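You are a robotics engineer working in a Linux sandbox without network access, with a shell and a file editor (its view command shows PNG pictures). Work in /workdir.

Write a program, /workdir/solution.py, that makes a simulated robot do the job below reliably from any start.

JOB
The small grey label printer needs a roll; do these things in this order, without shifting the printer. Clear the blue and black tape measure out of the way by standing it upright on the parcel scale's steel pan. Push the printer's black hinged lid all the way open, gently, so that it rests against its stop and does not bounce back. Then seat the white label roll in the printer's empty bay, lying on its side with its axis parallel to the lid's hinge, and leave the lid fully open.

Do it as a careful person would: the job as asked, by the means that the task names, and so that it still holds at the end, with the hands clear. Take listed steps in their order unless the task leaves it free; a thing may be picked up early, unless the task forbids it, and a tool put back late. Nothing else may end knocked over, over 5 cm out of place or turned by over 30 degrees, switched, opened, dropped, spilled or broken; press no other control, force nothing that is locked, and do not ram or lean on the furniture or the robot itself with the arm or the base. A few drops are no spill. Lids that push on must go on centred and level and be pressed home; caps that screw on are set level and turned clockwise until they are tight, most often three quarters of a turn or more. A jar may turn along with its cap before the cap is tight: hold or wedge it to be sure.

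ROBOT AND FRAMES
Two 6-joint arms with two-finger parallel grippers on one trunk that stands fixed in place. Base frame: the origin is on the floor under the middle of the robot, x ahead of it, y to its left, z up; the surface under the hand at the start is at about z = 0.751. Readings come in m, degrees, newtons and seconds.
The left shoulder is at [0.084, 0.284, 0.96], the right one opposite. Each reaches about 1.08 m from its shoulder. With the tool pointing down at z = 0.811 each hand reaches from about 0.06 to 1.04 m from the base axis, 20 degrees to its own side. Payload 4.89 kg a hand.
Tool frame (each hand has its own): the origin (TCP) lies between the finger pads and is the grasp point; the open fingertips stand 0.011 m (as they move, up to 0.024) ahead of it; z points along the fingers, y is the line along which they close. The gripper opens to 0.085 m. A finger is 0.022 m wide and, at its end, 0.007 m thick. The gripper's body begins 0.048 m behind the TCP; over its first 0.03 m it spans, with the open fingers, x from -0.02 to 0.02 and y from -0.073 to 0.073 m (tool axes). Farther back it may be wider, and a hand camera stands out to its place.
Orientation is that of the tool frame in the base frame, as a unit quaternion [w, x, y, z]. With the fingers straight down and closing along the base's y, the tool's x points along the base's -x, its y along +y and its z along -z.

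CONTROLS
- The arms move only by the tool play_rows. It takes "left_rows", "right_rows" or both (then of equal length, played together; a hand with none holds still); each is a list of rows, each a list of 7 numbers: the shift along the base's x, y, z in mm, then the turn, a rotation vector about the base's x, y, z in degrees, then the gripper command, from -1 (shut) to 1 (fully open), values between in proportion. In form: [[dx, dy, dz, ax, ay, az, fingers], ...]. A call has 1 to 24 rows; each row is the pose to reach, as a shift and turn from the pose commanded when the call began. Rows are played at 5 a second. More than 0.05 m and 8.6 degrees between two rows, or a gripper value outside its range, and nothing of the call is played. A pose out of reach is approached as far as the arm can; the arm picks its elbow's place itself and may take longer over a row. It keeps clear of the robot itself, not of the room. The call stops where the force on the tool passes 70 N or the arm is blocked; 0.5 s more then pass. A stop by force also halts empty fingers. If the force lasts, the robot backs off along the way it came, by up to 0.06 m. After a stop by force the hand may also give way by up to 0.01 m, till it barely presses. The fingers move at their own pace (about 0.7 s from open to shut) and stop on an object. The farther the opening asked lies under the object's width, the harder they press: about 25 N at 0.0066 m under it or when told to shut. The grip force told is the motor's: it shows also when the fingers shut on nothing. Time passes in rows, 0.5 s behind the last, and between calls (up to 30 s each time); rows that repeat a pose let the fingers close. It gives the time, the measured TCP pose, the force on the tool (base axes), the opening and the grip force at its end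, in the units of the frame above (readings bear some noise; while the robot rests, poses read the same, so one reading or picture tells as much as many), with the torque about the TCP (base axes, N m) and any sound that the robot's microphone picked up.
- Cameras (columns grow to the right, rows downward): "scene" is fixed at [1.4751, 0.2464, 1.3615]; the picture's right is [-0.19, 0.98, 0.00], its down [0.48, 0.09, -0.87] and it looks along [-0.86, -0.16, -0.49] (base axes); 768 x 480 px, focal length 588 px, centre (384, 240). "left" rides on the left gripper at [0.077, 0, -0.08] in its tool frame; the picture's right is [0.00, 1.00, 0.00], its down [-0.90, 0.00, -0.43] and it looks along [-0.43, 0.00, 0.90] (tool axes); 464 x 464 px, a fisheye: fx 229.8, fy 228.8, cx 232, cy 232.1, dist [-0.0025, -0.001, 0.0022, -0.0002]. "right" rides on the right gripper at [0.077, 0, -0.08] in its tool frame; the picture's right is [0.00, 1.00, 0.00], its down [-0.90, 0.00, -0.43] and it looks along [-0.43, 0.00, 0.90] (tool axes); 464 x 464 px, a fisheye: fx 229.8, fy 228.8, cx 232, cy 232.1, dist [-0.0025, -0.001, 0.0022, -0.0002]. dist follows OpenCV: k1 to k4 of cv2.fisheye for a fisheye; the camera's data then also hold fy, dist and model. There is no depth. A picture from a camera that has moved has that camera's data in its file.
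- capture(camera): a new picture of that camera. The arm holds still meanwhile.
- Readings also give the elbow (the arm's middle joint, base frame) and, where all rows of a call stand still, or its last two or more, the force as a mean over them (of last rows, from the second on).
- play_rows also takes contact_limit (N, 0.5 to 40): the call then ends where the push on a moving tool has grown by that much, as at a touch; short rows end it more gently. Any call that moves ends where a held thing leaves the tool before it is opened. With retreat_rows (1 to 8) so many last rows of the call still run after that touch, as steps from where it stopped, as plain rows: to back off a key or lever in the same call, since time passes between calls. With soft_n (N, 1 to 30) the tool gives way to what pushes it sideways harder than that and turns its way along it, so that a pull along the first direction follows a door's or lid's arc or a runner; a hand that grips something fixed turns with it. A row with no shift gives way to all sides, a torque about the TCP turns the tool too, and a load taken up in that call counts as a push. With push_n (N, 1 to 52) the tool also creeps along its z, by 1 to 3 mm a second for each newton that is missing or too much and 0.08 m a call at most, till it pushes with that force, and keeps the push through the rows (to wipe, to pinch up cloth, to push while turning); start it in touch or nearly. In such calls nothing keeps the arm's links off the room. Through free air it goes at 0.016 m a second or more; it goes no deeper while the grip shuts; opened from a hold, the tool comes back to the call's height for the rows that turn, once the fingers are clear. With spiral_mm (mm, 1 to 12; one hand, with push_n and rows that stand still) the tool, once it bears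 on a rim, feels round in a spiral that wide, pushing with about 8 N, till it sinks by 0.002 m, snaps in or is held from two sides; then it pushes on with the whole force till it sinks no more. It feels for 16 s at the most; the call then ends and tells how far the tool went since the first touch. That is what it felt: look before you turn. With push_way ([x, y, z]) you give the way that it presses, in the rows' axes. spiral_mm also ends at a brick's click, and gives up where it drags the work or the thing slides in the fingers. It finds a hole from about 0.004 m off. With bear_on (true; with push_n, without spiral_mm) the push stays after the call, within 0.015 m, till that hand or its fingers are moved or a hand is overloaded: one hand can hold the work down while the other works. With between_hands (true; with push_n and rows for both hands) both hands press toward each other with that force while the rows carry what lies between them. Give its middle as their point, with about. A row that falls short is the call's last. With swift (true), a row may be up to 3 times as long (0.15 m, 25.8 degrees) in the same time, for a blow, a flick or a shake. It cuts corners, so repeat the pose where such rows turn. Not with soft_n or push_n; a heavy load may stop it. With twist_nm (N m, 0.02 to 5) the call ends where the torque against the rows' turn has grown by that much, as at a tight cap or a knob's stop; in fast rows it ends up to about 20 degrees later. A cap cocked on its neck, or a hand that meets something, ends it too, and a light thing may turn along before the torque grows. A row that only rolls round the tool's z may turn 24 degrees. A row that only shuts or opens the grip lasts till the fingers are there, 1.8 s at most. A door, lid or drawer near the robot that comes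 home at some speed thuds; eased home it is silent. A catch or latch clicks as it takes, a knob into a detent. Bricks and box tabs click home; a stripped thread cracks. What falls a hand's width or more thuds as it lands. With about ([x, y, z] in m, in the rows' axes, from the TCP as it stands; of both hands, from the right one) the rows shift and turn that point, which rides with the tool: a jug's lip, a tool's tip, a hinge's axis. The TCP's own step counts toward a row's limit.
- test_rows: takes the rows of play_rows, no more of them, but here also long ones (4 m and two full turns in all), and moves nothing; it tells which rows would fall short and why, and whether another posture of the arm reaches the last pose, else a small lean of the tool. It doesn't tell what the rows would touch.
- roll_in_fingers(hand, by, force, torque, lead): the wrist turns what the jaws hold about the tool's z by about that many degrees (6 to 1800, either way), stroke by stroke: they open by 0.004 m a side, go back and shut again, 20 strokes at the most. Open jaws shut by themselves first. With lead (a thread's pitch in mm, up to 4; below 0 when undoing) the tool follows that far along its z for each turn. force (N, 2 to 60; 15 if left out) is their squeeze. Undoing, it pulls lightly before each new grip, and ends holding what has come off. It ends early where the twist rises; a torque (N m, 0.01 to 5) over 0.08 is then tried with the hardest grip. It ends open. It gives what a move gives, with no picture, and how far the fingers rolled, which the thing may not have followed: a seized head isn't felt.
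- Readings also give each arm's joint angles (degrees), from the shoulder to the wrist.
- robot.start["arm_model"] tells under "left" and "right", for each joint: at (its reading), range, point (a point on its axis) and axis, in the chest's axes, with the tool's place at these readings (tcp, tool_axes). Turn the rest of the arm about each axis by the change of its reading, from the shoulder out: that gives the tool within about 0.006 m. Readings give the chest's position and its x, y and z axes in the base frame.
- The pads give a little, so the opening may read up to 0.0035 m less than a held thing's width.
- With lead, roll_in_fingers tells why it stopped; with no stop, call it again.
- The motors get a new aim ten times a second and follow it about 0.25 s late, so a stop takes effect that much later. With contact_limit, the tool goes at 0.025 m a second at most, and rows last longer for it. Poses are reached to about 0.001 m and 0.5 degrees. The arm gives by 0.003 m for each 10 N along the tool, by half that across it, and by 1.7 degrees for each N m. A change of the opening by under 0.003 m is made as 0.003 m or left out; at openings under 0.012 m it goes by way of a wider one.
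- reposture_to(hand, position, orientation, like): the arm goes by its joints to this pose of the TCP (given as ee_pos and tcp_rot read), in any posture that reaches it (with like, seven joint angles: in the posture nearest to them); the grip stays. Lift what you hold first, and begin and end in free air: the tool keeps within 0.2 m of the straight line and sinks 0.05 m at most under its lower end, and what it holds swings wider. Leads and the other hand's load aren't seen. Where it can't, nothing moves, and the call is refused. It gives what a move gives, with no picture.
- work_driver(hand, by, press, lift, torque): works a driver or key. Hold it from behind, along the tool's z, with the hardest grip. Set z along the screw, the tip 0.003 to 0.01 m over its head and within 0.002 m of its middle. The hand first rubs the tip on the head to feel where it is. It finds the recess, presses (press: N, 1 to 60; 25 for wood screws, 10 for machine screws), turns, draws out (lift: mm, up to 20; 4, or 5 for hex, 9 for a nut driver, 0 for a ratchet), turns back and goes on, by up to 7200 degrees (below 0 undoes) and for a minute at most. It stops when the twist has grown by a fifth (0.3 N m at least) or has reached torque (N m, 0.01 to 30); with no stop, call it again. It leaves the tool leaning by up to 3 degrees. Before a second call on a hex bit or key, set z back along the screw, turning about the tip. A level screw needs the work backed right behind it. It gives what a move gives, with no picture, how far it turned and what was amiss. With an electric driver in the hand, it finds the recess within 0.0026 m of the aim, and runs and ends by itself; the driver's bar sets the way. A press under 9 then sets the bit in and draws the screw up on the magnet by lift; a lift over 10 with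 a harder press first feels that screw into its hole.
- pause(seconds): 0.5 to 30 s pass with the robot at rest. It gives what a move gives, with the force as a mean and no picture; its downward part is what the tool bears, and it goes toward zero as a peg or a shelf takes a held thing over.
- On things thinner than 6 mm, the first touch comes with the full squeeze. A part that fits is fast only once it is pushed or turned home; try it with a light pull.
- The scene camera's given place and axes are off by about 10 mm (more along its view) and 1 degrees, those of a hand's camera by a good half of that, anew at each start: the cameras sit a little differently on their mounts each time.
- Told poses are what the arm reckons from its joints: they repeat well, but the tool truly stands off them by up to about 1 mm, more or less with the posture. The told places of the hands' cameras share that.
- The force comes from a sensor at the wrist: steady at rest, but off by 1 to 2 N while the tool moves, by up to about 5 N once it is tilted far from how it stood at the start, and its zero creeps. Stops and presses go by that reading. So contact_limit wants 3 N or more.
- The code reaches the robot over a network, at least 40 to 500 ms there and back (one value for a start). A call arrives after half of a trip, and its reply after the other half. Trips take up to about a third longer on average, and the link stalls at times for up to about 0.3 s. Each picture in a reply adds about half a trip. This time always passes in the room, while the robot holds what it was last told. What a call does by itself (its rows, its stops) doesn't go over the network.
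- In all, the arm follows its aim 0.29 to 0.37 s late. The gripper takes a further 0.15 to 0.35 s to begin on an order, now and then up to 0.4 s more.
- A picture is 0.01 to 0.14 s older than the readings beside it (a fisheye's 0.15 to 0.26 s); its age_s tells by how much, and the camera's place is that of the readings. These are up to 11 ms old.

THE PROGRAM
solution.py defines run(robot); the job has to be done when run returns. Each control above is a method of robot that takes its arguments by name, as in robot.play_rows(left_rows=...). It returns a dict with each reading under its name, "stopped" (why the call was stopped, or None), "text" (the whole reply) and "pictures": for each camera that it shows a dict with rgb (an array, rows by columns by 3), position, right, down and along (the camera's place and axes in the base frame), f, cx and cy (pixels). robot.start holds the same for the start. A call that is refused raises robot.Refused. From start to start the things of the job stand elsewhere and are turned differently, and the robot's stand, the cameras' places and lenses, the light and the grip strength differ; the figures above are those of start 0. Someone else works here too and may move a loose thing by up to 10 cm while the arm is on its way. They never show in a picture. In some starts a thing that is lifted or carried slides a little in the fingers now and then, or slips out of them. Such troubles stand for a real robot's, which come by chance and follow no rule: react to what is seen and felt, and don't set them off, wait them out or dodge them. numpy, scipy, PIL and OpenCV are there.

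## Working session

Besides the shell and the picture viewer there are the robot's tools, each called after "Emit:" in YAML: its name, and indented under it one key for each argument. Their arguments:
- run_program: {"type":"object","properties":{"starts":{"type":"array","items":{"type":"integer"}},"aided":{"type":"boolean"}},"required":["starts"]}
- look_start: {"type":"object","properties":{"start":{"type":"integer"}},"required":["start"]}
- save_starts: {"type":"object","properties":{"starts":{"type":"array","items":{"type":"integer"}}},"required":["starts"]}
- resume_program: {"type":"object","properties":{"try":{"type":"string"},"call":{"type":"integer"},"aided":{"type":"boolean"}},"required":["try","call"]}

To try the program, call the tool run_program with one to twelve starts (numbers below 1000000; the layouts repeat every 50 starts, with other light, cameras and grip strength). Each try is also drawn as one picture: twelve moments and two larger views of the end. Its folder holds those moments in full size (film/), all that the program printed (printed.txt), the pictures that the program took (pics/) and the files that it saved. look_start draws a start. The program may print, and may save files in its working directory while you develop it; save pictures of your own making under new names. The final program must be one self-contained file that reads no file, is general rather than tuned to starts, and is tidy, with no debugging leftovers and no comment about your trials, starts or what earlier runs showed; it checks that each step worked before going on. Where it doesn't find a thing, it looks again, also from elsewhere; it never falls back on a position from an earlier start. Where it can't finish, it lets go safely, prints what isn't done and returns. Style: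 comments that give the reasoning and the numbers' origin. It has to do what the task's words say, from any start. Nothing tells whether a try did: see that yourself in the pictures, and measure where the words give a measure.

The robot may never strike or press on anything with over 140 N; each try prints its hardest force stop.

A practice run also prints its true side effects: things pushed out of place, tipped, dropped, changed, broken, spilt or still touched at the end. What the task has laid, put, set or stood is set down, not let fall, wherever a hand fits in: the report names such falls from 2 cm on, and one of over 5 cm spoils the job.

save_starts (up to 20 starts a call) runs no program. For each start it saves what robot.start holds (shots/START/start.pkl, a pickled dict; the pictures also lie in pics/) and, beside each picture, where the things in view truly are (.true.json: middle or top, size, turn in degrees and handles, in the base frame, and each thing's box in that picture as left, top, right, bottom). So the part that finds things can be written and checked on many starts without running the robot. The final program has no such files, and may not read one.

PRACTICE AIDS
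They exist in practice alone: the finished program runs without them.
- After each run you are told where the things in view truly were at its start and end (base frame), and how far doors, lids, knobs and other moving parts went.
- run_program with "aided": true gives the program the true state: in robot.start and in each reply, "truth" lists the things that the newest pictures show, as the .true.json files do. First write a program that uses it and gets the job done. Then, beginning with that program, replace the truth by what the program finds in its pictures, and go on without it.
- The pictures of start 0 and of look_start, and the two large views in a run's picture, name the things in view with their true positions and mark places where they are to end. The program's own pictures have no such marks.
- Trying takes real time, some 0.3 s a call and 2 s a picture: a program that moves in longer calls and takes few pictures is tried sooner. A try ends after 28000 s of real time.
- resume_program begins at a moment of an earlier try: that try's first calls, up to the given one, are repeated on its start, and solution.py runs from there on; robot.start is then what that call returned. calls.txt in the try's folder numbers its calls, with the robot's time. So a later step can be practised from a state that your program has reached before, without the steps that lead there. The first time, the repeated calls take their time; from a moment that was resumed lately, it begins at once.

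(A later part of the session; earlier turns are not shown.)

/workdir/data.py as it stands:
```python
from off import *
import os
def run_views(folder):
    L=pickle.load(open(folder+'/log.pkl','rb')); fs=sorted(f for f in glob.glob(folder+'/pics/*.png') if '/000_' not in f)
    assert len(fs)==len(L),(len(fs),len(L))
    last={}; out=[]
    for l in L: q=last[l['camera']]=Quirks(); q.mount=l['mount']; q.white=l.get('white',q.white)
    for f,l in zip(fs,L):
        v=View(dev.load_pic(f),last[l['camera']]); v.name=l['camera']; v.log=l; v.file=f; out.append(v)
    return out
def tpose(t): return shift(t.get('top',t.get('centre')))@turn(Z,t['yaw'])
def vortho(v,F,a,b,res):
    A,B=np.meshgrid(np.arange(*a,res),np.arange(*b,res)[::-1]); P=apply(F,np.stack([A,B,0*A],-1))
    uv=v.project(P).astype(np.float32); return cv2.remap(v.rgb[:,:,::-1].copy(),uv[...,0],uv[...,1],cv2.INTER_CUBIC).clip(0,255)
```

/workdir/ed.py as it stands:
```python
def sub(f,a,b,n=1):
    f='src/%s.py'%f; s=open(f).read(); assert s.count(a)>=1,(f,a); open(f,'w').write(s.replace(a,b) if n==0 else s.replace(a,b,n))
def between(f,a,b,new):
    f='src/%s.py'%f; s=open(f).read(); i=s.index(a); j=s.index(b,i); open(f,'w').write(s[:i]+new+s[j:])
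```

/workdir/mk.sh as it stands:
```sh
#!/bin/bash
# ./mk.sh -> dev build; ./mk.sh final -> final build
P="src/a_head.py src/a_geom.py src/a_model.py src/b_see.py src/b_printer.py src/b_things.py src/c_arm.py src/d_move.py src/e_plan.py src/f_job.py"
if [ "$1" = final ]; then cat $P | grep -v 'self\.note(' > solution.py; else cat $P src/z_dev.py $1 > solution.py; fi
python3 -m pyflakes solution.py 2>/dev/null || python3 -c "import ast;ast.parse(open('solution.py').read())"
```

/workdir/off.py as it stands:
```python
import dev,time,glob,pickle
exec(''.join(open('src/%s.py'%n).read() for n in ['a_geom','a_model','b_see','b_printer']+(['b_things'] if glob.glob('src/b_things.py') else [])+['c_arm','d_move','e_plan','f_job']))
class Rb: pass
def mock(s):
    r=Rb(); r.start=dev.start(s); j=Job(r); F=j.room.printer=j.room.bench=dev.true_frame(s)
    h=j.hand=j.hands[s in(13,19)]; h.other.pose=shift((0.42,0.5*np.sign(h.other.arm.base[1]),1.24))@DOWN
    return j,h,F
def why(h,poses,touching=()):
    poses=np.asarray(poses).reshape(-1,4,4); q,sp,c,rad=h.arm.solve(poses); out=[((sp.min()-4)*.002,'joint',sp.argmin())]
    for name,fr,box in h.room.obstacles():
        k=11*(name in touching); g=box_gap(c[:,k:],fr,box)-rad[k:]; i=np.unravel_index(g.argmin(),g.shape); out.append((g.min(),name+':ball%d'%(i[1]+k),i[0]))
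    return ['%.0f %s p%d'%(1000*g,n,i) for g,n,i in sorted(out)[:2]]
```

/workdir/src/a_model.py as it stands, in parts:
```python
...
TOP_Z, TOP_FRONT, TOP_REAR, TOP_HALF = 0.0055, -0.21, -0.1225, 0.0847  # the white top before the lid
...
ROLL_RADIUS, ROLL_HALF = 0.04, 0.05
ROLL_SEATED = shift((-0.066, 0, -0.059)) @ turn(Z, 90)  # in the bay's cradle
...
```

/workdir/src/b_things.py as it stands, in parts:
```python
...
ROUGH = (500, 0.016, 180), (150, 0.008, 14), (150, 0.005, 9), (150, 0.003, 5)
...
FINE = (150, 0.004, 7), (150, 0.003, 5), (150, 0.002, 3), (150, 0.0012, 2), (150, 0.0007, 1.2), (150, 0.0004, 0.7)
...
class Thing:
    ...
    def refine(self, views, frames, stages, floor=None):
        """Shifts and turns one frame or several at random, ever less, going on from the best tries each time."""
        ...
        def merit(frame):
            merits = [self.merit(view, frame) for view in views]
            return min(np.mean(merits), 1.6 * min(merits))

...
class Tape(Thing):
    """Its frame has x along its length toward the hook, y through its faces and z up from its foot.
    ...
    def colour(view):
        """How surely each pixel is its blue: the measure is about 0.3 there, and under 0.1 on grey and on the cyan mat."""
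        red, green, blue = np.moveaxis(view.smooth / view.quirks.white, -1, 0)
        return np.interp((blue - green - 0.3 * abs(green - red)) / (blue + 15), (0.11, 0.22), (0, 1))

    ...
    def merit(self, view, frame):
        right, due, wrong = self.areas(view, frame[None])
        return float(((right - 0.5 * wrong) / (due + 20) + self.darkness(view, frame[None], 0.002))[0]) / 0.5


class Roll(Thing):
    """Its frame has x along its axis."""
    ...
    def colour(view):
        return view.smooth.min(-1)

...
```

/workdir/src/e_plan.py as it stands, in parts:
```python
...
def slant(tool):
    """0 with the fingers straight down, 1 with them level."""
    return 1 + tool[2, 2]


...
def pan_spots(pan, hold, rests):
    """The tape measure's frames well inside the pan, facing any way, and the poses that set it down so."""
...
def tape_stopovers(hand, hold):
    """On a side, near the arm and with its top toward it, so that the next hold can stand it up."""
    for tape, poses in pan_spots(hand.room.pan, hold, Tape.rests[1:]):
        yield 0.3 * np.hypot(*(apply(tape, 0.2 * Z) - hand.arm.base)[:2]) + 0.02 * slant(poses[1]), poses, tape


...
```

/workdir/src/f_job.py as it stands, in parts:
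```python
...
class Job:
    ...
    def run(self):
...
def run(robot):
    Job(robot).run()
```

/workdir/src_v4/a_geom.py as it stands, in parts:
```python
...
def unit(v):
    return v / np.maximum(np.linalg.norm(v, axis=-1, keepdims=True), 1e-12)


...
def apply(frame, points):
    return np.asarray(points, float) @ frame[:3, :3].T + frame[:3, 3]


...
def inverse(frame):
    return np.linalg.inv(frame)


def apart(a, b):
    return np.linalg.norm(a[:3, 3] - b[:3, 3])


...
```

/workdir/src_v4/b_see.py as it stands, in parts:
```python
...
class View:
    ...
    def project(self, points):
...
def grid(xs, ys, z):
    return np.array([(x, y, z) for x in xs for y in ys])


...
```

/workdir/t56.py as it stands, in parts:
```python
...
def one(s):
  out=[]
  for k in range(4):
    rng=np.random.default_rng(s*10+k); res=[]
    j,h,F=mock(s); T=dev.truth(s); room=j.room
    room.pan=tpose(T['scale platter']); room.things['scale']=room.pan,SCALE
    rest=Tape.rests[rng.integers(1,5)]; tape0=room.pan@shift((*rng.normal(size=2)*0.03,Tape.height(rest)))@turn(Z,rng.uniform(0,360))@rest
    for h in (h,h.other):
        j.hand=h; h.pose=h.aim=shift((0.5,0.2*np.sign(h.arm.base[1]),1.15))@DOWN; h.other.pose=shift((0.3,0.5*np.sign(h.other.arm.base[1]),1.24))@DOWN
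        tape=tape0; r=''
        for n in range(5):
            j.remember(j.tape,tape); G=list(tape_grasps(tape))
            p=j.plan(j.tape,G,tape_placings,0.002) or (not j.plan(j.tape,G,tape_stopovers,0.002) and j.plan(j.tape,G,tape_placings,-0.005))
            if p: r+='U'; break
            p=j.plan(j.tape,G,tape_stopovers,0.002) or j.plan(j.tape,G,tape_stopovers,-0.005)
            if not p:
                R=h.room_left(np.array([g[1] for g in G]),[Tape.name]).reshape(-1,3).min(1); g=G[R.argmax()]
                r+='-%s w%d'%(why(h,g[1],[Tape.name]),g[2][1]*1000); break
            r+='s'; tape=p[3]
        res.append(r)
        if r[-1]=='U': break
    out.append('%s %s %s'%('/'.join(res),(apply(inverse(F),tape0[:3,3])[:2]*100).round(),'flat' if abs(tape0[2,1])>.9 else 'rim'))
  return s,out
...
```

```bash
cd /workdir && python3 - <<'E'
from ed import *
between('e_plan','def tape_stopovers(','def roll_grasps','''def tape_stopovers(hand, hold):
    """On a side, so that the next hold can stand it up: near the arm, and with its top toward
    the free room between the shoulder and the printer."""
    free = (hand.arm.base + hand.room.printer[:3, 3]) / 2
    for tape, poses in pan_spots(hand.room.pan, hold, Tape.rests[1:]):
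        far = np.hypot(*(tape[:3, 3] - hand.arm.base)[:2])
        off = np.arccos(unit(tape[:2, 2]) @ unit((free - tape[:3, 3])[:2]))
        yield far + 0.15 * off + 0.02 * slant(poses[1]), poses, tape


''')
E
sed -i 's/for h in (h,h.other):/for h in (h,):/' t56.py t52.py
time python3 t56.py "[4,13,19,5]"; time python3 t52.py "[4,5,7,13,14,19]"
```

```text
4 ['sU [-19. -42.] rim', 'ssU [-15. -40.] rim', 'U [-19. -37.] flat', 'ssU [-14. -41.] rim']
13 ["-['-12 joint p0', '-11 open carton:ball17 p0'] w32 [-14. -36.] rim", "-['-12 joint p1', '9 shut carton:ball50 p0'] w67 [-13. -37.] flat", "-['-12 joint p1', '5 printer:ball47 p1'] w32 [-17. -34.] rim", 'sU [-15. -33.] rim']
19 ["-['-12 joint p0', '-7 lamp boxes:ball17 p0'] w67 [-13. -37.] flat", 'sU [ -8. -32.] flat', "-['-12 joint p0', '-4 scale:ball11 p1'] w32 [-11. -37.] rim", "-['-6 printer:ball47 p1', '2 scale:ball11 p1'] w67 [ -9. -33.] rim"]
5 ['sU [-11. -39.] rim', 'sU [-13. -39.] flat', 'sU [-13. -41.] rim', 'sU [-10. -38.] rim']
4 ['sU [ -8. -23.] flat', 'U [-10. -15.] rim']
5 ["-['-3 scale:ball7 p1', '6 printer:ball12 p1'] w67 [-14. -18.] flat", 'ssU [-11. -14.] flat']
7 ['U [-12. -10.] rim', 'sU [ -3. -10.] rim']
13 ['U [ -6. -11.] rim', 'sU [-13. -11.] rim']
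14 ['sU [-12. -12.] rim', 'sU [ -1. -11.] rim']
19 ["-['5 printer:ball8 p1', '8 scale:ball8 p1'] w67 [ -8. -11.] rim", "-['-2 printer:ball11 p1', '4 printer:ball11 p1'] w67 [-15. -11.] rim"]
real	0m30.095s
user	0m54.928s
sys	0m2.084s

real	0m18.153s
user	0m33.270s
sys	0m1.492s
```

```bash
cd /workdir && ./mk.sh
```

```text
(no output)
```

Emit:
run_program:
  starts: [4,101,102,103,105,106,108,109,111,112,113,115]
  aided: true

```text
start 4: the program ran to its end; ended at 388 s after 129 calls; force stops 0; side effects: none; picture: runs/033_start4/film.png
truly, at the start (base frame, m): tape measure middle [0.944, 0.177, 0.913], turned -85.0 degrees; scale platter top [0.877, -0.225, 0.817], turned 3.0 degrees; printer lid middle [0.942, 0.177, 0.874], turned to -0.0 degrees (shut 0.0, open 100.0); label roll middle [0.51, -0.106, 0.796], turned -164.0 degrees; bench lamp switch middle [0.551, 0.383, 1.149], turned to 8.0 degrees (shut -8.0, open 8.0); cleaning rag middle [0.436, 0.256, 0.757], its own corners [[0.293, 0.291, 0.757], [0.295, 0.288, 0.758], [0.548, 0.344, 0.758], [0.548, 0.346, 0.757]], 52% lying open; daylight lamp box middle [0.644, -0.39, 0.869], turned -85.0 degrees; print button middle [0.826, 0.212, 0.883], slid to -0.0 (shut 0.0, open 0.003)
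truly, at the end (base frame, m): tape measure middle [0.827, -0.182, 0.85], turned 164.0 degrees; scale platter top [0.877, -0.225, 0.817], turned 3.0 degrees; printer lid middle [1.015, 0.181, 0.935], turned to 100.0 degrees (shut 0.0, open 100.0); label roll middle [0.937, 0.181, 0.815], turned -86.0 degrees; bench lamp switch middle [0.551, 0.383, 1.149], turned to 8.0 degrees (shut -8.0, open 8.0); daylight lamp box middle [0.653, -0.524, 0.869], turned -80.0 degrees; long carton flap middle [0.773, -0.7, 1.058], turned to 120.0 degrees (shut 0.0, open 120.0); daylight lamp box middle [0.644, -0.39, 0.869], turned -85.0 degrees
truly, parts that move: printer lid turns from 0 (shut) to 100 (open) degrees: -0 at the start, -0 to 100 on the way, 100 at the end; bench lamp switch turns from -8 (shut) to 8 (open) degrees: 8 at the start, 8 to 8 on the way, 8 at the end; print button slides from 0 (shut) to 3 (open) mm: -0 at the start, -0 to -0 on the way, -0 at the end; long carton flap turns from 0 (shut) to 120 (open) degrees: 120 at the start, -0.2 to 120 on the way, 120 at the end; printer switch turns from -8 (shut) to 8 (open) degrees: -8 at the start, -8 to -8 on the way, -8 at the end; long carton flap turns from 0 (shut) to 120 (open) degrees: -0.2 at the start, -0.2 to -0.2 on the way, -0.2 at the end; long carton flap turns from 0 (shut) to 120 (open) degrees: 120 at the start, 120 to 120 on the way, 120 at the end; short carton flap turns from 0 (shut) to 120 (open) degrees: 120 at the start, 120 to 120 on the way, 120 at the end

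start 101: the program ran to its end; ended at 373 s after 123 calls; force stops 0; side effects: none; picture: runs/033_start101/film.png
truly, at the start (base frame, m): tape measure middle [0.872, 0.262, 0.899], turned -88.0 degrees; scale platter top [0.83, -0.07, 0.802], turned -88.0 degrees; printer lid middle [0.871, 0.262, 0.86], turned to -0.0 degrees (shut 0.0, open 100.0); label roll middle [0.457, -0.162, 0.781], turned 20.0 degrees; bench lamp switch middle [0.489, 0.485, 1.135], turned to 8.0 degrees (shut -8.0, open 8.0); daylight lamp box middle [0.547, -0.291, 0.854], turned -88.0 degrees; short carton flap middle [0.8, -0.337, 1.039], turned to 120.0 degrees (shut 0.0, open 120.0); print button middle [0.756, 0.303, 0.869], slid to -0.0 (shut 0.0, open 0.003); printer switch middle [0.759, 0.213, 0.869], turned to -8.0 degrees (shut -8.0, open 8.0); tare button middle [0.668, -0.138, 0.79], slid to -0.0 (shut 0.0, open 0.003); scale switch middle [0.671, -0.203, 0.79], turned to 8.0 degrees (shut -8.0, open 8.0); cleaning rag middle [0.369, 0.364, 0.743], its own corners [[0.227, 0.406, 0.742], [0.229, 0.402, 0.744], [0.485, 0.447, 0.744], [0.485, 0.449, 0.742]], 52% lying open; daylight lamp box middle [0.55, -0.426, 0.854], turned -83.0 degrees; label printer middle [0.789, 0.259, 0.805], turned -88.0 degrees; daylight lamp box middle [0.746, -0.412, 0.865], turned 2.0 degrees
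truly, at the end (base frame, m): tape measure middle [0.827, -0.065, 0.836], turned -146.0 degrees; scale platter top [0.83, -0.07, 0.802], turned -88.0 degrees; printer lid middle [0.944, 0.265, 0.92], turned to 100.0 degrees (shut 0.0, open 100.0); label roll middle [0.867, 0.264, 0.8], turned 92.0 degrees; bench lamp switch middle [0.489, 0.485, 1.135], turned to 8.0 degrees (shut -8.0, open 8.0); long carton flap middle [0.662, -0.607, 1.044], turned to 120.0 degrees (shut 0.0, open 120.0); daylight lamp box middle [0.55, -0.426, 0.854], turned -83.0 degrees; daylight lamp box middle [0.558, -0.56, 0.854], turned -92.0 degrees
truly, parts that move: printer lid turns from 0 (shut) to 100 (open) degrees: -0 at the start, -0 to 100 on the way, 100 at the end; bench lamp switch turns from -8 (shut) to 8 (open) degrees: 8 at the start, 8 to 8 on the way, 8 at the end; short carton flap turns from 0 (shut) to 120 (open) degrees: 120 at the start, 120 to 120 on the way, 120 at the end; print button slides from 0 (shut) to 3 (open) mm: -0 at the start, -0 to -0 on the way, -0 at the end; printer switch turns from -8 (shut) to 8 (open) degrees: -8 at the start, -8 to -8 on the way, -8 at the end; tare button slides from 0 (shut) to 3 (open) mm: -0 at the start, -0 to -0 on the way, -0 at the end; scale switch turns from -8 (shut) to 8 (open) degrees: 8 at the start, 8 to 8 on the way, 8 at the end; long carton flap turns from 0 (shut) to 120 (open) degrees: 120 at the start, 120 to 120 on the way, 120 at the end

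start 102: the program ran to its end; ended at 335 s after 118 calls; force stops 0; side effects: none; picture: runs/033_start102/film.png
truly, at the start (base frame, m): tape measure middle [0.857, 0.166, 0.9], turned -92.0 degrees; scale platter top [0.791, -0.162, 0.803], turned -92.0 degrees; printer lid middle [0.856, 0.166, 0.861], turned to -0.0 degrees (shut 0.0, open 100.0); label roll middle [0.502, -0.071, 0.782], turned -41.0 degrees; bench lamp switch middle [0.491, 0.417, 1.136], turned to 8.0 degrees (shut -8.0, open 8.0); print button middle [0.744, 0.215, 0.87], slid to -0.0 (shut 0.0, open 0.003); daylight lamp box middle [0.493, -0.361, 0.855], turned -92.0 degrees; printer switch middle [0.741, 0.125, 0.87], turned to -8.0 degrees (shut -8.0, open 8.0); tare button middle [0.625, -0.218, 0.791], slid to -0.0 (shut 0.0, open 0.003); cleaning rag middle [0.362, 0.305, 0.744], its own corners [[0.224, 0.356, 0.743], [0.226, 0.353, 0.745], [0.484, 0.379, 0.745], [0.484, 0.381, 0.743]], 52% lying open; short carton flap middle [0.742, -0.426, 1.04], turned to 120.0 degrees (shut 0.0, open 120.0); scale switch middle [0.623, -0.283, 0.791], turned to 8.0 degrees (shut -8.0, open 8.0)
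truly, at the end (base frame, m): tape measure middle [0.785, -0.155, 0.837], turned -170.0 degrees; scale platter top [0.791, -0.162, 0.803], turned -92.0 degrees; printer lid middle [0.929, 0.164, 0.921], turned to 100.0 degrees (shut 0.0, open 100.0); label roll middle [0.851, 0.163, 0.802], turned 88.0 degrees; bench lamp switch middle [0.491, 0.417, 1.136], turned to 8.0 degrees (shut -8.0, open 8.0); long carton flap middle [0.584, -0.685, 1.045], turned to 120.0 degrees (shut 0.0, open 120.0); short carton flap middle [0.742, -0.426, 1.04], turned to 120.0 degrees (shut 0.0, open 120.0); daylight lamp box middle [0.486, -0.496, 0.855], turned -87.0 degrees; daylight lamp box middle [0.484, -0.631, 0.855], turned -96.0 degrees; daylight lamp box middle [0.493, -0.361, 0.855], turned -92.0 degrees
truly, parts that move: printer lid turns from 0 (shut) to 100 (open) degrees: -0 at the start, -0 to 100 on the way, 100 at the end; bench lamp switch turns from -8 (shut) to 8 (open) degrees: 8 at the start, 8 to 8 on the way, 8 at the end; print button slides from 0 (shut) to 3 (open) mm: -0 at the start, -0 to -0 on the way, -0 at the end; printer switch turns from -8 (shut) to 8 (open) degrees: -8 at the start, -8 to -8 on the way, -8 at the end; tare button slides from 0 (shut) to 3 (open) mm: -0 at the start, -0 to -0 on the way, -0 at the end; short carton flap turns from 0 (shut) to 120 (open) degrees: 120 at the start, 120 to 120 on the way, 120 at the end; scale switch turns from -8 (shut) to 8 (open) degrees: 8 at the start, 8 to 8 on the way, 8 at the end; long carton flap turns from 0 (shut) to 120 (open) degrees: 120 at the start, 120 to 120 on the way, 120 at the end

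start 103: the program ran to its end; ended at 343 s after 119 calls; force stops 0; side effects: none; picture: runs/033_start103/film.png
truly, at the start (base frame, m): tape measure middle [0.878, 0.178, 0.903], turned -92.0 degrees; scale platter top [0.812, -0.15, 0.806], turned -92.0 degrees; printer lid middle [0.876, 0.178, 0.864], turned to -0.0 degrees (shut 0.0, open 100.0); label roll middle [0.377, 0.11, 0.785], turned -10.0 degrees; bench lamp switch middle [0.511, 0.428, 1.139], turned to 8.0 degrees (shut -8.0, open 8.0); daylight lamp box middle [0.514, -0.35, 0.858], turned -92.0 degrees; short carton flap middle [0.763, -0.414, 1.043], turned to 120.0 degrees (shut 0.0, open 120.0); tare button middle [0.646, -0.206, 0.794], slid to -0.0 (shut 0.0, open 0.003); scale switch middle [0.644, -0.271, 0.794], turned to 8.0 degrees (shut -8.0, open 8.0); daylight lamp box middle [0.508, -0.485, 0.858], turned -87.0 degrees
truly, at the end (base frame, m): tape measure middle [0.812, -0.151, 0.84], turned -172.0 degrees; printer lid middle [0.95, 0.174, 0.924], turned to 100.0 degrees (shut 0.0, open 100.0); label roll middle [0.873, 0.178, 0.804], turned 88.0 degrees; long carton flap middle [0.606, -0.673, 1.047], turned to 120.0 degrees (shut 0.0, open 120.0); daylight lamp box middle [0.508, -0.485, 0.858], turned -87.0 degrees; short carton flap middle [0.763, -0.414, 1.043], turned to 120.0 degrees (shut 0.0, open 120.0); daylight lamp box middle [0.506, -0.62, 0.858], turned -96.0 degrees; daylight lamp box middle [0.514, -0.35, 0.858], turned -92.0 degrees
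truly, parts that move: printer lid turns from 0 (shut) to 100 (open) degrees: -0 at the start, -0 to 100 on the way, 100 at the end; bench lamp switch turns from -8 (shut) to 8 (open) degrees: 8 at the start, 8 to 8 on the way, 8 at the end; short carton flap turns from 0 (shut) to 120 (open) degrees: 120 at the start, 120 to 120 on the way, 120 at the end; tare button slides from 0 (shut) to 3 (open) mm: -0 at the start, -0 to -0 on the way, -0 at the end; scale switch turns from -8 (shut) to 8 (open) degrees: 8 at the start, 8 to 8 on the way, 8 at the end; long carton flap turns from 0 (shut) to 120 (open) degrees: 120 at the start, 120 to 120 on the way, 120 at the end; printer switch turns from -8 (shut) to 8 (open) degrees: -8 at the start, -8 to -8 on the way, -8 at the end; print button slides from 0 (shut) to 3 (open) mm: -0 at the start, -0 to -0 on the way, -0 at the end

start 105: the program ran to its end; ended at 555 s after 188 calls; force stops 0; side effects: none; picture: runs/033_start105/film.png
truly, at the start (base frame, m): tape measure middle [0.923, 0.067, 0.911], turned -97.0 degrees; scale platter top [0.804, -0.328, 0.815], turned -100.0 degrees; printer lid middle [0.921, 0.067, 0.872], turned to -0.0 degrees (shut 0.0, open 100.0); label roll middle [0.341, -0.079, 0.794], turned -104.0 degrees; bench lamp switch middle [0.579, 0.347, 1.147], turned to 8.0 degrees (shut -8.0, open 8.0); cleaning rag middle [0.441, 0.246, 0.755], its own corners [[0.308, 0.308, 0.755], [0.309, 0.305, 0.756], [0.568, 0.31, 0.756], [0.569, 0.311, 0.755]], 52% lying open; print button middle [0.814, 0.125, 0.881], slid to -0.0 (shut 0.0, open 0.003); daylight lamp box middle [0.517, -0.429, 0.867], turned -97.0 degrees; printer switch middle [0.804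, 0.036, 0.881], turned to -8.0 degrees (shut -8.0, open 8.0); short carton flap middle [0.759, -0.514, 1.051], turned to 120.0 degrees (shut 0.0, open 120.0); tare button middle [0.632, -0.362, 0.802], slid to -0.0 (shut 0.0, open 0.003)
truly, at the end (base frame, m): tape measure middle [0.758, -0.269, 0.848], turned 142.0 degrees; scale platter top [0.804, -0.328, 0.815], turned -100.0 degrees; printer lid middle [0.994, 0.061, 0.933], turned to 100.0 degrees (shut 0.0, open 100.0); label roll middle [0.917, 0.064, 0.813], turned -96.0 degrees; bench lamp switch middle [0.579, 0.347, 1.147], turned to 8.0 degrees (shut -8.0, open 8.0); long carton flap middle [0.581, -0.759, 1.056], turned to 120.0 degrees (shut 0.0, open 120.0); daylight lamp box middle [0.499, -0.563, 0.867], turned -92.0 degrees; short carton flap middle [0.759, -0.514, 1.051], turned to 120.0 degrees (shut 0.0, open 120.0); daylight lamp box middle [0.517, -0.429, 0.867], turned -97.0 degrees; daylight lamp box middle [0.486, -0.697, 0.867], turned -101.0 degrees
truly, parts that move: printer lid turns from 0 (shut) to 100 (open) degrees: -0 at the start, -0 to 100 on the way, 100 at the end; bench lamp switch turns from -8 (shut) to 8 (open) degrees: 8 at the start, 8 to 8 on the way, 8 at the end; print button slides from 0 (shut) to 3 (open) mm: -0 at the start, -0 to -0 on the way, -0 at the end; printer switch turns from -8 (shut) to 8 (open) degrees: -8 at the start, -8 to -8 on the way, -8 at the end; short carton flap turns from 0 (shut) to 120 (open) degrees: 120 at the start, 120 to 120 on the way, 120 at the end; tare button slides from 0 (shut) to 3 (open) mm: -0 at the start, -0 to -0 on the way, -0 at the end; long carton flap turns from 0 (shut) to 120 (open) degrees: 120 at the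 start, 120 to 120 on the way, 120 at the end; long carton flap turns from 0 (shut) to 120 (open) degrees: 120 at the start, 120 to 120 on the way, 120 at the end
Giving up: the roll is not to be seen. Not done: seat the roll.

start 106: the program ran to its end; ended at 321 s after 113 calls; force stops 0; side effects: none; picture: runs/033_start106/film.png
truly, at the start (base frame, m): tape measure middle [0.877, 0.199, 0.901], turned -91.0 degrees; scale platter top [0.816, -0.13, 0.805], turned -91.0 degrees; printer lid middle [0.875, 0.199, 0.862], turned to -0.0 degrees (shut 0.0, open 100.0); label roll middle [0.389, -0.14, 0.784], turned -45.0 degrees; bench lamp switch middle [0.508, 0.444, 1.137], turned to 8.0 degrees (shut -8.0, open 8.0); daylight lamp box middle [0.52, -0.334, 0.857], turned -91.0 degrees; cleaning rag middle [0.38, 0.33, 0.745], its own corners [[0.241, 0.38, 0.745], [0.243, 0.377, 0.746], [0.501, 0.406, 0.746], [0.501, 0.408, 0.745]], 52% lying open; print button middle [0.763, 0.246, 0.871], slid to -0.0 (shut 0.0, open 0.003); tare button middle [0.65, -0.188, 0.792], slid to -0.0 (shut 0.0, open 0.003); short carton flap middle [0.77, -0.395, 1.041], turned to 120.0 degrees (shut 0.0, open 120.0); printer switch middle [0.762, 0.157, 0.871], turned to -8.0 degrees (shut -8.0, open 8.0); scale switch middle [0.649, -0.254, 0.792], turned to 8.0 degrees (shut -8.0, open 8.0)
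truly, at the end (base frame, m): tape measure middle [0.806, -0.122, 0.838], turned -168.0 degrees; printer lid middle [0.949, 0.197, 0.923], turned to 100.0 degrees (shut 0.0, open 100.0); label roll middle [0.872, 0.197, 0.803], turned -91.0 degrees; long carton flap middle [0.617, -0.656, 1.046], turned to 120.0 degrees (shut 0.0, open 120.0); daylight lamp box middle [0.516, -0.469, 0.857], turned -86.0 degrees; daylight lamp box middle [0.516, -0.604, 0.857], turned -95.0 degrees; short carton flap middle [0.77, -0.395, 1.041], turned to 120.0 degrees (shut 0.0, open 120.0); daylight lamp box middle [0.52, -0.334, 0.857], turned -91.0 degrees
truly, parts that move: printer lid turns from 0 (shut) to 100 (open) degrees: -0 at the start, -0 to 100 on the way, 100 at the end; bench lamp switch turns from -8 (shut) to 8 (open) degrees: 8 at the start, 8 to 8 on the way, 8 at the end; print button slides from 0 (shut) to 3 (open) mm: -0 at the start, -0 to -0 on the way, -0 at the end; tare button slides from 0 (shut) to 3 (open) mm: -0 at the start, -0 to -0 on the way, -0 at the end; short carton flap turns from 0 (shut) to 120 (open) degrees: 120 at the start, 120 to 120 on the way, 120 at the end; printer switch turns from -8 (shut) to 8 (open) degrees: -8 at the start, -8 to -8 on the way, -8 at the end; scale switch turns from -8 (shut) to 8 (open) degrees: 8 at the start, 8 to 8 on the way, 8 at the end; long carton flap turns from 0 (shut) to 120 (open) degrees: 120 at the start, 120 to 120 on the way, 120 at the end

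start 108: the program ran to its end; ended at 324 s after 117 calls; force stops 0; side effects: none; picture: runs/033_start108/film.png
truly, at the start (base frame, m): tape measure middle [0.849, 0.22, 0.903], turned -87.0 degrees; scale platter top [0.81, -0.113, 0.806], turned -87.0 degrees; printer lid middle [0.847, 0.22, 0.864], turned to -0.0 degrees (shut 0.0, open 100.0); label roll middle [0.42, -0.189, 0.785], turned 61.0 degrees; bench lamp switch middle [0.464, 0.439, 1.139], turned to 8.0 degrees (shut -8.0, open 8.0); daylight lamp box middle [0.529, -0.336, 0.858], turned -87.0 degrees; print button middle [0.732, 0.259, 0.873], slid to -0.0 (shut 0.0, open 0.003); tare button middle [0.649, -0.182, 0.794], slid to -0.0 (shut 0.0, open 0.003); printer switch middle [0.737, 0.169, 0.873], turned to -8.0 degrees (shut -8.0, open 8.0)
truly, at the end (base frame, m): tape measure middle [0.806, -0.111, 0.84], turned -146.0 degrees; scale platter top [0.81, -0.113, 0.806], turned -87.0 degrees; printer lid middle [0.921, 0.223, 0.924], turned to 100.0 degrees (shut 0.0, open 100.0); label roll middle [0.843, 0.222, 0.804], turned 93.0 degrees; long carton flap middle [0.647, -0.651, 1.047], turned to 120.0 degrees (shut 0.0, open 120.0); daylight lamp box middle [0.534, -0.471, 0.858], turned -82.0 degrees; daylight lamp box middle [0.543, -0.606, 0.858], turned -91.0 degrees; daylight lamp box middle [0.529, -0.336, 0.858], turned -87.0 degrees; short carton flap middle [0.783, -0.38, 1.043], turned to 120.0 degrees (shut 0.0, open 120.0)
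truly, parts that move: printer lid turns from 0 (shut) to 100 (open) degrees: -0 at the start, -0 to 100 on the way, 100 at the end; bench lamp switch turns from -8 (shut) to 8 (open) degrees: 8 at the start, 8 to 8 on the way, 8 at the end; print button slides from 0 (shut) to 3 (open) mm: -0 at the start, -0 to -0 on the way, -0 at the end; tare button slides from 0 (shut) to 3 (open) mm: -0 at the start, -0 to -0 on the way, -0 at the end; printer switch turns from -8 (shut) to 8 (open) degrees: -8 at the start, -8 to -8 on the way, -8 at the end; long carton flap turns from 0 (shut) to 120 (open) degrees: 120 at the start, 120 to 120 on the way, 120 at the end; short carton flap turns from 0 (shut) to 120 (open) degrees: 120 at the start, 120 to 120 on the way, 120 at the end; long carton flap turns from 0 (shut) to 120 (open) degrees: 120 at the start, 120 to 120 on the way, 120 at the end

start 109: the program ran to its end; ended at 328 s after 120 calls; force stops 0; side effects: none; picture: runs/033_start109/film.png
truly, at the start (base frame, m): tape measure middle [0.871, 0.222, 0.909], turned -91.0 degrees; scale platter top [0.751, -0.081, 0.813], turned -177.0 degrees; printer lid middle [0.869, 0.222, 0.87], turned to -0.0 degrees (shut 0.0, open 100.0); label roll middle [0.424, -0.177, 0.792], turned -163.0 degrees; bench lamp switch middle [0.5, 0.466, 1.145], turned to 8.0 degrees (shut -8.0, open 8.0); print button middle [0.757, 0.269, 0.879], slid to -0.0 (shut 0.0, open 0.003); cleaning rag middle [0.373, 0.352, 0.753], its own corners [[0.234, 0.4, 0.753], [0.236, 0.397, 0.754], [0.493, 0.428, 0.754], [0.494, 0.43, 0.753]], 52% lying open; printer switch middle [0.755, 0.179, 0.879], turned to -8.0 degrees (shut -8.0, open 8.0); daylight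 lamp box middle [0.515, -0.312, 0.865], turned -91.0 degrees; scale switch middle [0.617, 0.077, 0.8], turned to 8.0 degrees (shut -8.0, open 8.0); short carton flap middle [0.765, -0.372, 1.049], turned to 120.0 degrees (shut 0.0, open 120.0); tare button middle [0.682, 0.08, 0.8], slid to -0.0 (shut 0.0, open 0.003)
truly, at the end (base frame, m): tape measure middle [0.746, -0.089, 0.846], turned -120.0 degrees; scale platter top [0.751, -0.081, 0.813], turned -177.0 degrees; printer lid middle [0.942, 0.22, 0.931], turned to 99.7 degrees (shut 0.0, open 100.0); label roll middle [0.865, 0.216, 0.811], turned -91.0 degrees; long carton flap middle [0.613, -0.634, 1.054], turned to 120.0 degrees (shut 0.0, open 120.0); daylight lamp box middle [0.511, -0.447, 0.865], turned -86.0 degrees; daylight lamp box middle [0.512, -0.582, 0.865], turned -95.0 degrees; short carton flap middle [0.765, -0.372, 1.049], turned to 120.0 degrees (shut 0.0, open 120.0); daylight lamp box middle [0.515, -0.312, 0.865], turned -91.0 degrees; daylight lamp box middle [0.507, -0.712, 0.865], turned -88.0 degrees
truly, parts that move: printer lid turns from 0 (shut) to 100 (open) degrees: -0 at the start, -0 to 100 on the way, 99.7 at the end; bench lamp switch turns from -8 (shut) to 8 (open) degrees: 8 at the start, 8 to 8 on the way, 8 at the end; print button slides from 0 (shut) to 3 (open) mm: -0 at the start, -0 to -0 on the way, -0 at the end; printer switch turns from -8 (shut) to 8 (open) degrees: -8 at the start, -8 to -8 on the way, -8 at the end; scale switch turns from -8 (shut) to 8 (open) degrees: 8 at the start, 8 to 8 on the way, 8 at the end; short carton flap turns from 0 (shut) to 120 (open) degrees: 120 at the start, 120 to 120 on the way, 120 at the end; tare button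 slides from 0 (shut) to 3 (open) mm: -0 at the start, -0 to -0 on the way, -0 at the end; long carton flap turns from 0 (shut) to 120 (open) degrees: 120 at the start, 120 to 120 on the way, 120 at the end

start 111: the program ran to its end; ended at 385 s after 118 calls; force stops 0; side effects: none; picture: runs/033_start111/film.png
truly, at the start (base frame, m): tape measure middle [0.874, 0.25, 0.906], turned -85.0 degrees; scale platter top [0.848, -0.084, 0.81], turned -85.0 degrees; printer lid middle [0.872, 0.25, 0.867], turned to -0.0 degrees (shut 0.0, open 100.0); label roll middle [0.468, -0.181, 0.789], turned -153.0 degrees; bench lamp switch middle [0.48, 0.454, 1.142], turned to 8.0 degrees (shut -8.0, open 8.0); daylight lamp box middle [0.576, -0.318, 0.862], turned -85.0 degrees; short carton flap middle [0.831, -0.352, 1.046], turned to 120.0 degrees (shut 0.0, open 120.0); print button middle [0.756, 0.285, 0.876], slid to -0.0 (shut 0.0, open 0.003); cleaning rag middle [0.366, 0.327, 0.75], its own corners [[0.222, 0.362, 0.749], [0.224, 0.359, 0.751], [0.477, 0.416, 0.751], [0.478, 0.417, 0.75]], 52% lying open; tare button middle [0.69, -0.16, 0.797], slid to -0.0 (shut 0.0, open 0.003); printer switch middle [0.763, 0.195, 0.876], turned to -8.0 degrees (shut -8.0, open 8.0); scale switch middle [0.695, -0.225, 0.797], turned to 8.0 degrees (shut -8.0, open 8.0); daylight lamp box middle [0.586, -0.453, 0.862], turned -80.0 degrees
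truly, at the end (base frame, m): tape measure middle [0.842, -0.075, 0.843], turned -142.0 degrees; scale platter top [0.848, -0.084, 0.81], turned -85.0 degrees; printer lid middle [0.945, 0.256, 0.927], turned to 100.0 degrees (shut 0.0, open 100.0); label roll middle [0.868, 0.251, 0.808], turned -85.0 degrees; long carton flap middle [0.706, -0.628, 1.051], turned to 120.0 degrees (shut 0.0, open 120.0); daylight lamp box middle [0.586, -0.453, 0.862], turned -80.0 degrees; daylight lamp box middle [0.6, -0.587, 0.862], turned -89.0 degrees; daylight lamp box middle [0.576, -0.318, 0.862], turned -85.0 degrees
truly, parts that move: printer lid turns from 0 (shut) to 100 (open) degrees: -0 at the start, -0 to 100 on the way, 100 at the end; bench lamp switch turns from -8 (shut) to 8 (open) degrees: 8 at the start, 8 to 8 on the way, 8 at the end; short carton flap turns from 0 (shut) to 120 (open) degrees: 120 at the start, 120 to 120 on the way, 120 at the end; print button slides from 0 (shut) to 3 (open) mm: -0 at the start, -0 to -0 on the way, -0 at the end; tare button slides from 0 (shut) to 3 (open) mm: -0 at the start, -0 to -0 on the way, -0 at the end; printer switch turns from -8 (shut) to 8 (open) degrees: -8 at the start, -8 to -8 on the way, -8 at the end; scale switch turns from -8 (shut) to 8 (open) degrees: 8 at the start, 8 to 8 on the way, 8 at the end; long carton flap turns from 0 (shut) to 120 (open) degrees: 120 at the start, 120 to 120 on the way, 120 at the end

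start 112: the program ran to its end; ended at 339 s after 116 calls; force stops 0; side effects: none; picture: runs/033_start112/film.png
truly, at the start (base frame, m): tape measure middle [0.897, 0.16, 0.905], turned -95.0 degrees; scale platter top [0.815, -0.224, 0.809], turned -96.0 degrees; printer lid middle [0.896, 0.16, 0.867], turned to -0.0 degrees (shut 0.0, open 100.0); label roll middle [0.369, 0.109, 0.788], turned 88.0 degrees; bench lamp switch middle [0.546, 0.43, 1.141], turned to 8.0 degrees (shut -8.0, open 8.0); daylight lamp box middle [0.504, -0.347, 0.861], turned -95.0 degrees; print button middle [0.787, 0.215, 0.875], slid to -0.0 (shut 0.0, open 0.003); printer switch middle [0.779, 0.125, 0.875], turned to -8.0 degrees (shut -8.0, open 8.0); tare button middle [0.646, -0.268, 0.796], slid to -0.0 (shut 0.0, open 0.003)
truly, at the end (base frame, m): tape measure middle [0.815, -0.223, 0.842], turned 164.0 degrees; scale platter top [0.815, -0.224, 0.809], turned -96.0 degrees; printer lid middle [0.968, 0.152, 0.927], turned to 100.0 degrees (shut 0.0, open 100.0); label roll middle [0.891, 0.159, 0.807], turned 85.0 degrees; bench lamp switch middle [0.546, 0.43, 1.141], turned to 8.0 degrees (shut -8.0, open 8.0); long carton flap middle [0.577, -0.675, 1.05], turned to 120.0 degrees (shut 0.0, open 120.0); daylight lamp box middle [0.49, -0.481, 0.861], turned -90.0 degrees; short carton flap middle [0.749, -0.425, 1.045], turned to 120.0 degrees (shut 0.0, open 120.0); daylight lamp box middle [0.48, -0.616, 0.861], turned -99.0 degrees; daylight lamp box middle [0.504, -0.347, 0.861], turned -95.0 degrees
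truly, parts that move: printer lid turns from 0 (shut) to 100 (open) degrees: -0 at the start, -0 to 100 on the way, 100 at the end; bench lamp switch turns from -8 (shut) to 8 (open) degrees: 8 at the start, 8 to 8 on the way, 8 at the end; print button slides from 0 (shut) to 3 (open) mm: -0 at the start, -0 to -0 on the way, -0 at the end; printer switch turns from -8 (shut) to 8 (open) degrees: -8 at the start, -8 to -8 on the way, -8 at the end; tare button slides from 0 (shut) to 3 (open) mm: -0 at the start, -0 to -0 on the way, -0 at the end; long carton flap turns from 0 (shut) to 120 (open) degrees: 120 at the start, 120 to 120 on the way, 120 at the end; short carton flap turns from 0 (shut) to 120 (open) degrees: 120 at the start, 120 to 120 on the way, 120 at the end; long carton flap turns from 0 (shut) to 120 (open) degrees: 120 at the start, 120 to 120 on the way, 120 at the end

start 113: the program ran to its end; ended at 326 s after 117 calls; force stops 0; side effects: none; picture: runs/033_start113/film.png
truly, at the start (base frame, m): tape measure middle [0.687, -0.065, 0.915], turned 52.0 degrees; scale platter top [0.933, 0.161, 0.819], turned 52.0 degrees; printer lid middle [0.688, -0.066, 0.876], turned to -0.0 degrees (shut 0.0, open 100.0); label roll middle [0.96, -0.207, 0.798], turned 58.0 degrees; long carton flap middle [0.697, 0.435, 1.005], turned to -0.2 degrees (shut 0.0, open 120.0); long carton flap middle [0.791, 0.361, 1.005], turned to -0.2 degrees (shut 0.0, open 120.0); label printer plug middle [0.588, -0.289, 0.831], turned 142.0 degrees; packed carton middle [0.744, 0.398, 0.882], turned 52.0 degrees
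truly, at the end (base frame, m): tape measure middle [0.905, 0.117, 0.852], turned 55.0 degrees; scale platter top [0.933, 0.161, 0.819], turned 52.0 degrees; printer lid middle [0.63, -0.022, 0.936], turned to 100.0 degrees (shut 0.0, open 100.0); label roll middle [0.689, -0.072, 0.817], turned 52.0 degrees; long carton flap middle [0.697, 0.435, 1.005], turned to -0.2 degrees (shut 0.0, open 120.0); bench lamp switch middle [0.836, -0.483, 1.151], turned to 8.0 degrees (shut -8.0, open 8.0)
truly, parts that move: printer lid turns from 0 (shut) to 100 (open) degrees: -0 at the start, -0 to 100 on the way, 100 at the end; long carton flap turns from 0 (shut) to 120 (open) degrees: -0.2 at the start, -0.2 to -0.2 on the way, -0.2 at the end; long carton flap turns from 0 (shut) to 120 (open) degrees: -0.2 at the start, -0.2 to -0.2 on the way, -0.2 at the end; long carton flap turns from 0 (shut) to 120 (open) degrees: -0.2 at the start, -0.2 to -0.2 on the way, -0.2 at the end; print button slides from 0 (shut) to 3 (open) mm: -0 at the start, -0 to -0 on the way, -0 at the end; printer switch turns from -8 (shut) to 8 (open) degrees: -8 at the start, -8 to -8 on the way, -8 at the end; bench lamp switch turns from -8 (shut) to 8 (open) degrees: 8 at the start, 8 to 8 on the way, 8 at the end; tare button slides from 0 (shut) to 3 (open) mm: -0 at the start, -0 to -0 on the way, -0 at the end

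start 115: the program ran to its end; ended at 392 s after 129 calls; force stops 0; side effects: none; picture: runs/033_start115/film.png
truly, at the start (base frame, m): tape measure middle [0.854, 0.194, 0.917], turned -89.0 degrees; scale platter top [0.722, -0.164, 0.82], turned 84.0 degrees; printer lid middle [0.852, 0.194, 0.878], turned to -0.0 degrees (shut 0.0, open 100.0); label roll middle [0.287, -0.163, 0.799], turned 126.0 degrees; bench lamp switch middle [0.477, 0.426, 1.153], turned to 8.0 degrees (shut -8.0, open 8.0); short carton flap middle [0.767, -0.403, 1.056], turned to 120.0 degrees (shut 0.0, open 120.0); daylight lamp box middle [0.515, -0.351, 0.872], turned -89.0 degrees; daylight lamp box middle [0.711, -0.477, 0.883], turned 1.0 degrees; parcel scale middle [0.752, -0.167, 0.791], turned 84.0 degrees; daylight lamp box middle [0.515, -0.486, 0.872], turned -84.0 degrees; daylight lamp box middle [0.712, -0.554, 0.883], turned 1.0 degrees; print button middle [0.739, 0.237, 0.886], slid to -0.0 (shut 0.0, open 0.003); long carton flap middle [0.622, -0.669, 1.061], turned to 120.0 degrees (shut 0.0, open 120.0); printer switch middle [0.74, 0.147, 0.887], turned to -8.0 degrees (shut -8.0, open 8.0); tare button middle [0.891, -0.118, 0.808], slid to -0.0 (shut 0.0, open 0.003)
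truly, at the end (base frame, m): tape measure middle [0.723, -0.162, 0.854], turned -136.0 degrees; scale platter top [0.722, -0.164, 0.82], turned 84.0 degrees; printer lid middle [0.926, 0.195, 0.938], turned to 100.0 degrees (shut 0.0, open 100.0); label roll middle [0.848, 0.196, 0.818], turned -89.0 degrees; long carton flap middle [0.622, -0.669, 1.061], turned to 120.0 degrees (shut 0.0, open 120.0); daylight lamp box middle [0.515, -0.486, 0.872], turned -84.0 degrees; daylight lamp box middle [0.52, -0.621, 0.872], turned -93.0 degrees; short carton flap middle [0.767, -0.403, 1.056], turned to 120.0 degrees (shut 0.0, open 120.0); daylight lamp box middle [0.515, -0.351, 0.872], turned -89.0 degrees
truly, parts that move: printer lid turns from 0 (shut) to 100 (open) degrees: -0 at the start, -0 to 100 on the way, 100 at the end; bench lamp switch turns from -8 (shut) to 8 (open) degrees: 8 at the start, 8 to 8 on the way, 8 at the end; short carton flap turns from 0 (shut) to 120 (open) degrees: 120 at the start, 120 to 120 on the way, 120 at the end; print button slides from 0 (shut) to 3 (open) mm: -0 at the start, -0 to -0 on the way, -0 at the end; long carton flap turns from 0 (shut) to 120 (open) degrees: 120 at the start, 120 to 120 on the way, 120 at the end; printer switch turns from -8 (shut) to 8 (open) degrees: -8 at the start, -8 to -8 on the way, -8 at the end; tare button slides from 0 (shut) to 3 (open) mm: -0 at the start, -0 to -0 on the way, -0 at the end; scale switch turns from -8 (shut) to 8 (open) degrees: 8 at the start, 8 to 8 on the way, 8 at the end
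```

```bash
cd /workdir && python3 brief.py 033
```

```text
4 down7 tilt27 ajar2.6/2.2N p1.2 p1.6 p1.8 in1.8 stop100.0 #93near err[105, 33, -1, 60] seat1 bay[1.16 0.86] END 388s  100 0 [ 0 -2 0 ] [0 0 0 ] 
      #93 the roll has moved
101 down0 tilt12 ajar2.6/1.8N p1.7 p2.3 p2.3 in2.3 stop99.5 #88near err[81, 0, 0, 1] seat0 bay[1.69 0.6 ] END 372s  100 0 [0 0 0 ] [0 0 0 ] 
      #88 the roll has moved
102 down-0 tilt12 ajar2.6/1.5N p2.5 p3.1 p2.7 p3.0 in3.0 stop100.0 seat0 bay[1.43 1.03] END 335s  100 0 [0 0 0 ] [0 0 0 ] 
103 down-0 tilt12 ajar2.6/2.4N p1.6 p2.1 p1.9 in1.9 stop100.5 seat1 bay[1.34 0.99] END 343s  100 0 [ 1 -2 0 ] [1 0 0 ] 
105 #26DROP down0 tilt18 ajar2.6/3.1N p3.6 p3.7 p3.6 in3.6 stop101.5 seat0 bay[0.68 0.59] #109glim0 #112glim0 #114glim0 #125foun0 #127foun0 #130foun0 #132glim0 #138foun0 #141foun0 #143foun0 #154foun0 #157foun0 #160foun0
106 #14pan err[-8, -8, 0, 3] down-0 tilt12 ajar2.6/0.8N p2.2 p2.6 p2.6 in2.6 stop99.5 seat-0 bay[1.6 0.8] END 321s  100 0 [ 1 -1 0 ] [1 0 0 ] 
108 down-0 tilt12 ajar2.6/1.0N p2.2 p2.2 p2.0 in2.0 stop101.0 seat0 bay[1.14 1.62] END 324s  100 0 [ 1 -1 0 ] [1 0 0 ] 
109 down6 tilt12 ajar2.6/1.3N p2.1 p3.2 p2.4 p3.2 in3.2 stop100.5 #98SAG seat-0 bay[1.4 1.61] END 328s  99 7 [ 0 -1 0 ] [0 0 0 ] 
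111 #18pan err[-9, -7, -2, 3] down4 tilt18 ajar2.6/1.5N p2.2 p2.3 p2.5 in2.5 stop100.0 seat2 bay[1.05 1.4 ] END 385s  100 0 [0 0 0 ] [0 0 0 ] 
112 down4 tilt12 ajar2.6/0.7N p1.8 p2.2 p2.3 in2.3 stop99.5 seat-1 bay[1.51 0.41] END 339s  100 0 [0 0 0 ] [0 0 0 ] 
113 down-0 tilt12 ajar2.6/1.4N p1.6 p2.2 p1.9 in1.9 stop100.0 seat0 bay[1.96 1.56] END 326s  100 0 [ 0 -1 0 ] [ 1 -1 0 ] 
115 down0 tilt18 ajar2.6/0.9N p2.0 p2.5 p2.4 in2.4 stop100.0 #91near err[69, -12, -1, 12] seat0 bay[0.82 1.59] END 392s  100 0 [1 0 0 ] [0 0 0 ] 
      #91 the roll has moved
```

```bash
cd /workdir && cat > t58.py <<'E'
from data import *
import sys
ims=[]
def bayviews(run):
    V=run_views(run)
    for l in open(run+'/notes.txt'):
        if ' bay ' in l:
            n=int(l.split()[0][1:]); yield n,[v for v in V if v.log['n']<=n][-2:]
if __name__=='__main__':
  for s in (105,112,101,106,115,4):
    for n,vs in bayviews('runs/033_start%d'%s):
        row=[]
        for v in vs:
            f=vs[-1].log['printer']@ROLL_SEATED; p=v.project(f[:3,3]); im=cv2.getRectSubPix(v.rgb.astype(np.uint8),(146,146),(float(p[0]),float(p[1]))); im=cv2.resize(im,None,fx=1.5,fy=1.5,interpolation=cv2.INTER_CUBIC)
            for q in cv2.convexHull(((v.project(apply(f,Roll.rims))-p+73)*1.5).astype(np.int32))[:,0]: cv2.circle(im,tuple(int(a) for a in q),1,(255,0,0),-1)
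            row.append(im)
        ims.append(np.vstack(row))
  cv2.imwrite('m.png',np.hstack(ims)[:,:,::-1])
E
python3 t58.py
```

```text
(no output)
```

View /workdir/m.png

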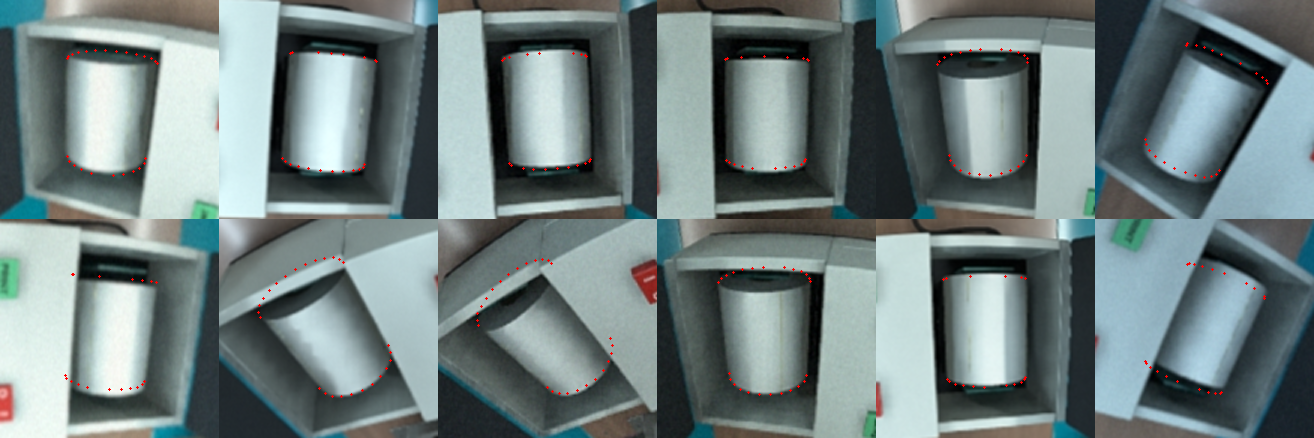

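```bash
cd /workdir && cat > t59.py <<'E'
from data import *
from multiprocessing import Pool
R=Roll()
def one(run):
    out=[]
    try: V=run_views(run)
    except Exception: return out
    N=[int(l.split()[0][1:]) for l in open(run+'/notes.txt') if ' check ' in l]
    for n in N:
        v=[v for v in V if v.log['n']<=n][-1]; T=v.log['truth']; F=v.log['printer']; S=F@ROLL_SEATED
        if T['printer lid']['now']<90: continue
        seated='label roll' in T and np.linalg.norm(T['label roll']['centre']-S[:3,3])<0.012
        f=R.refine([v],S,ROUGH[1:]+FINE,lambda p:S[2,3]-ROLL_RADIUS)
        white=np.median(v.colour(apply(F,grid([-0.14],np.linspace(-0.06,0.06,7),TOP_Z))))
        e=unit(apply(inverse(S),v.eye)*(0,1,1)); a=np.arctan2(e[1],e[2])
        P=np.array([(x,ROLL_RADIUS*np.sin(b),ROLL_RADIUS*np.cos(b)) for x in np.linspace(-.04,.04,9) for b in np.linspace(-.6,.6,7)])
        c=v.colour(apply(S,P)).mean(-1)/white
        out.append((seated,R.merit(v,f),np.percentile(c,10),apart(f,S),abs(f[:3,0]@S[:3,0]),run[5:],n))
    return out
if __name__=='__main__':
    with Pool(2) as p: O=sum(p.map(one,[r for r in sorted(glob.glob('runs/02[2-9]*')+glob.glob('runs/03*')) if os.path.exists(r+'/notes.txt')]),[])
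    for s in (0,1):
        A=np.array([o[1:5] for o in O if o[0]==s]); print(s,len(A)); print(np.percentile(A,[0,5,25,50,75,95,100],axis=0).round(3).T)
E
python3 t59.py
```

```text
0 55
[[0.148 0.179 0.355 0.563 0.595 0.667 0.731]
 [0.048 0.055 0.064 0.071 0.085 0.105 0.11 ]
 [0.008 0.009 0.01  0.011 0.023 0.04  0.041]
 [0.977 0.992 1.    1.    1.    1.    1.   ]]
1 131
[[0.452 0.608 1.046 1.389 1.621 1.786 1.977]
 [0.335 0.576 0.626 0.657 0.687 0.764 0.82 ]
 [0.    0.001 0.002 0.003 0.004 0.006 0.01 ]
 [0.941 1.    1.    1.    1.    1.    1.   ]]
```

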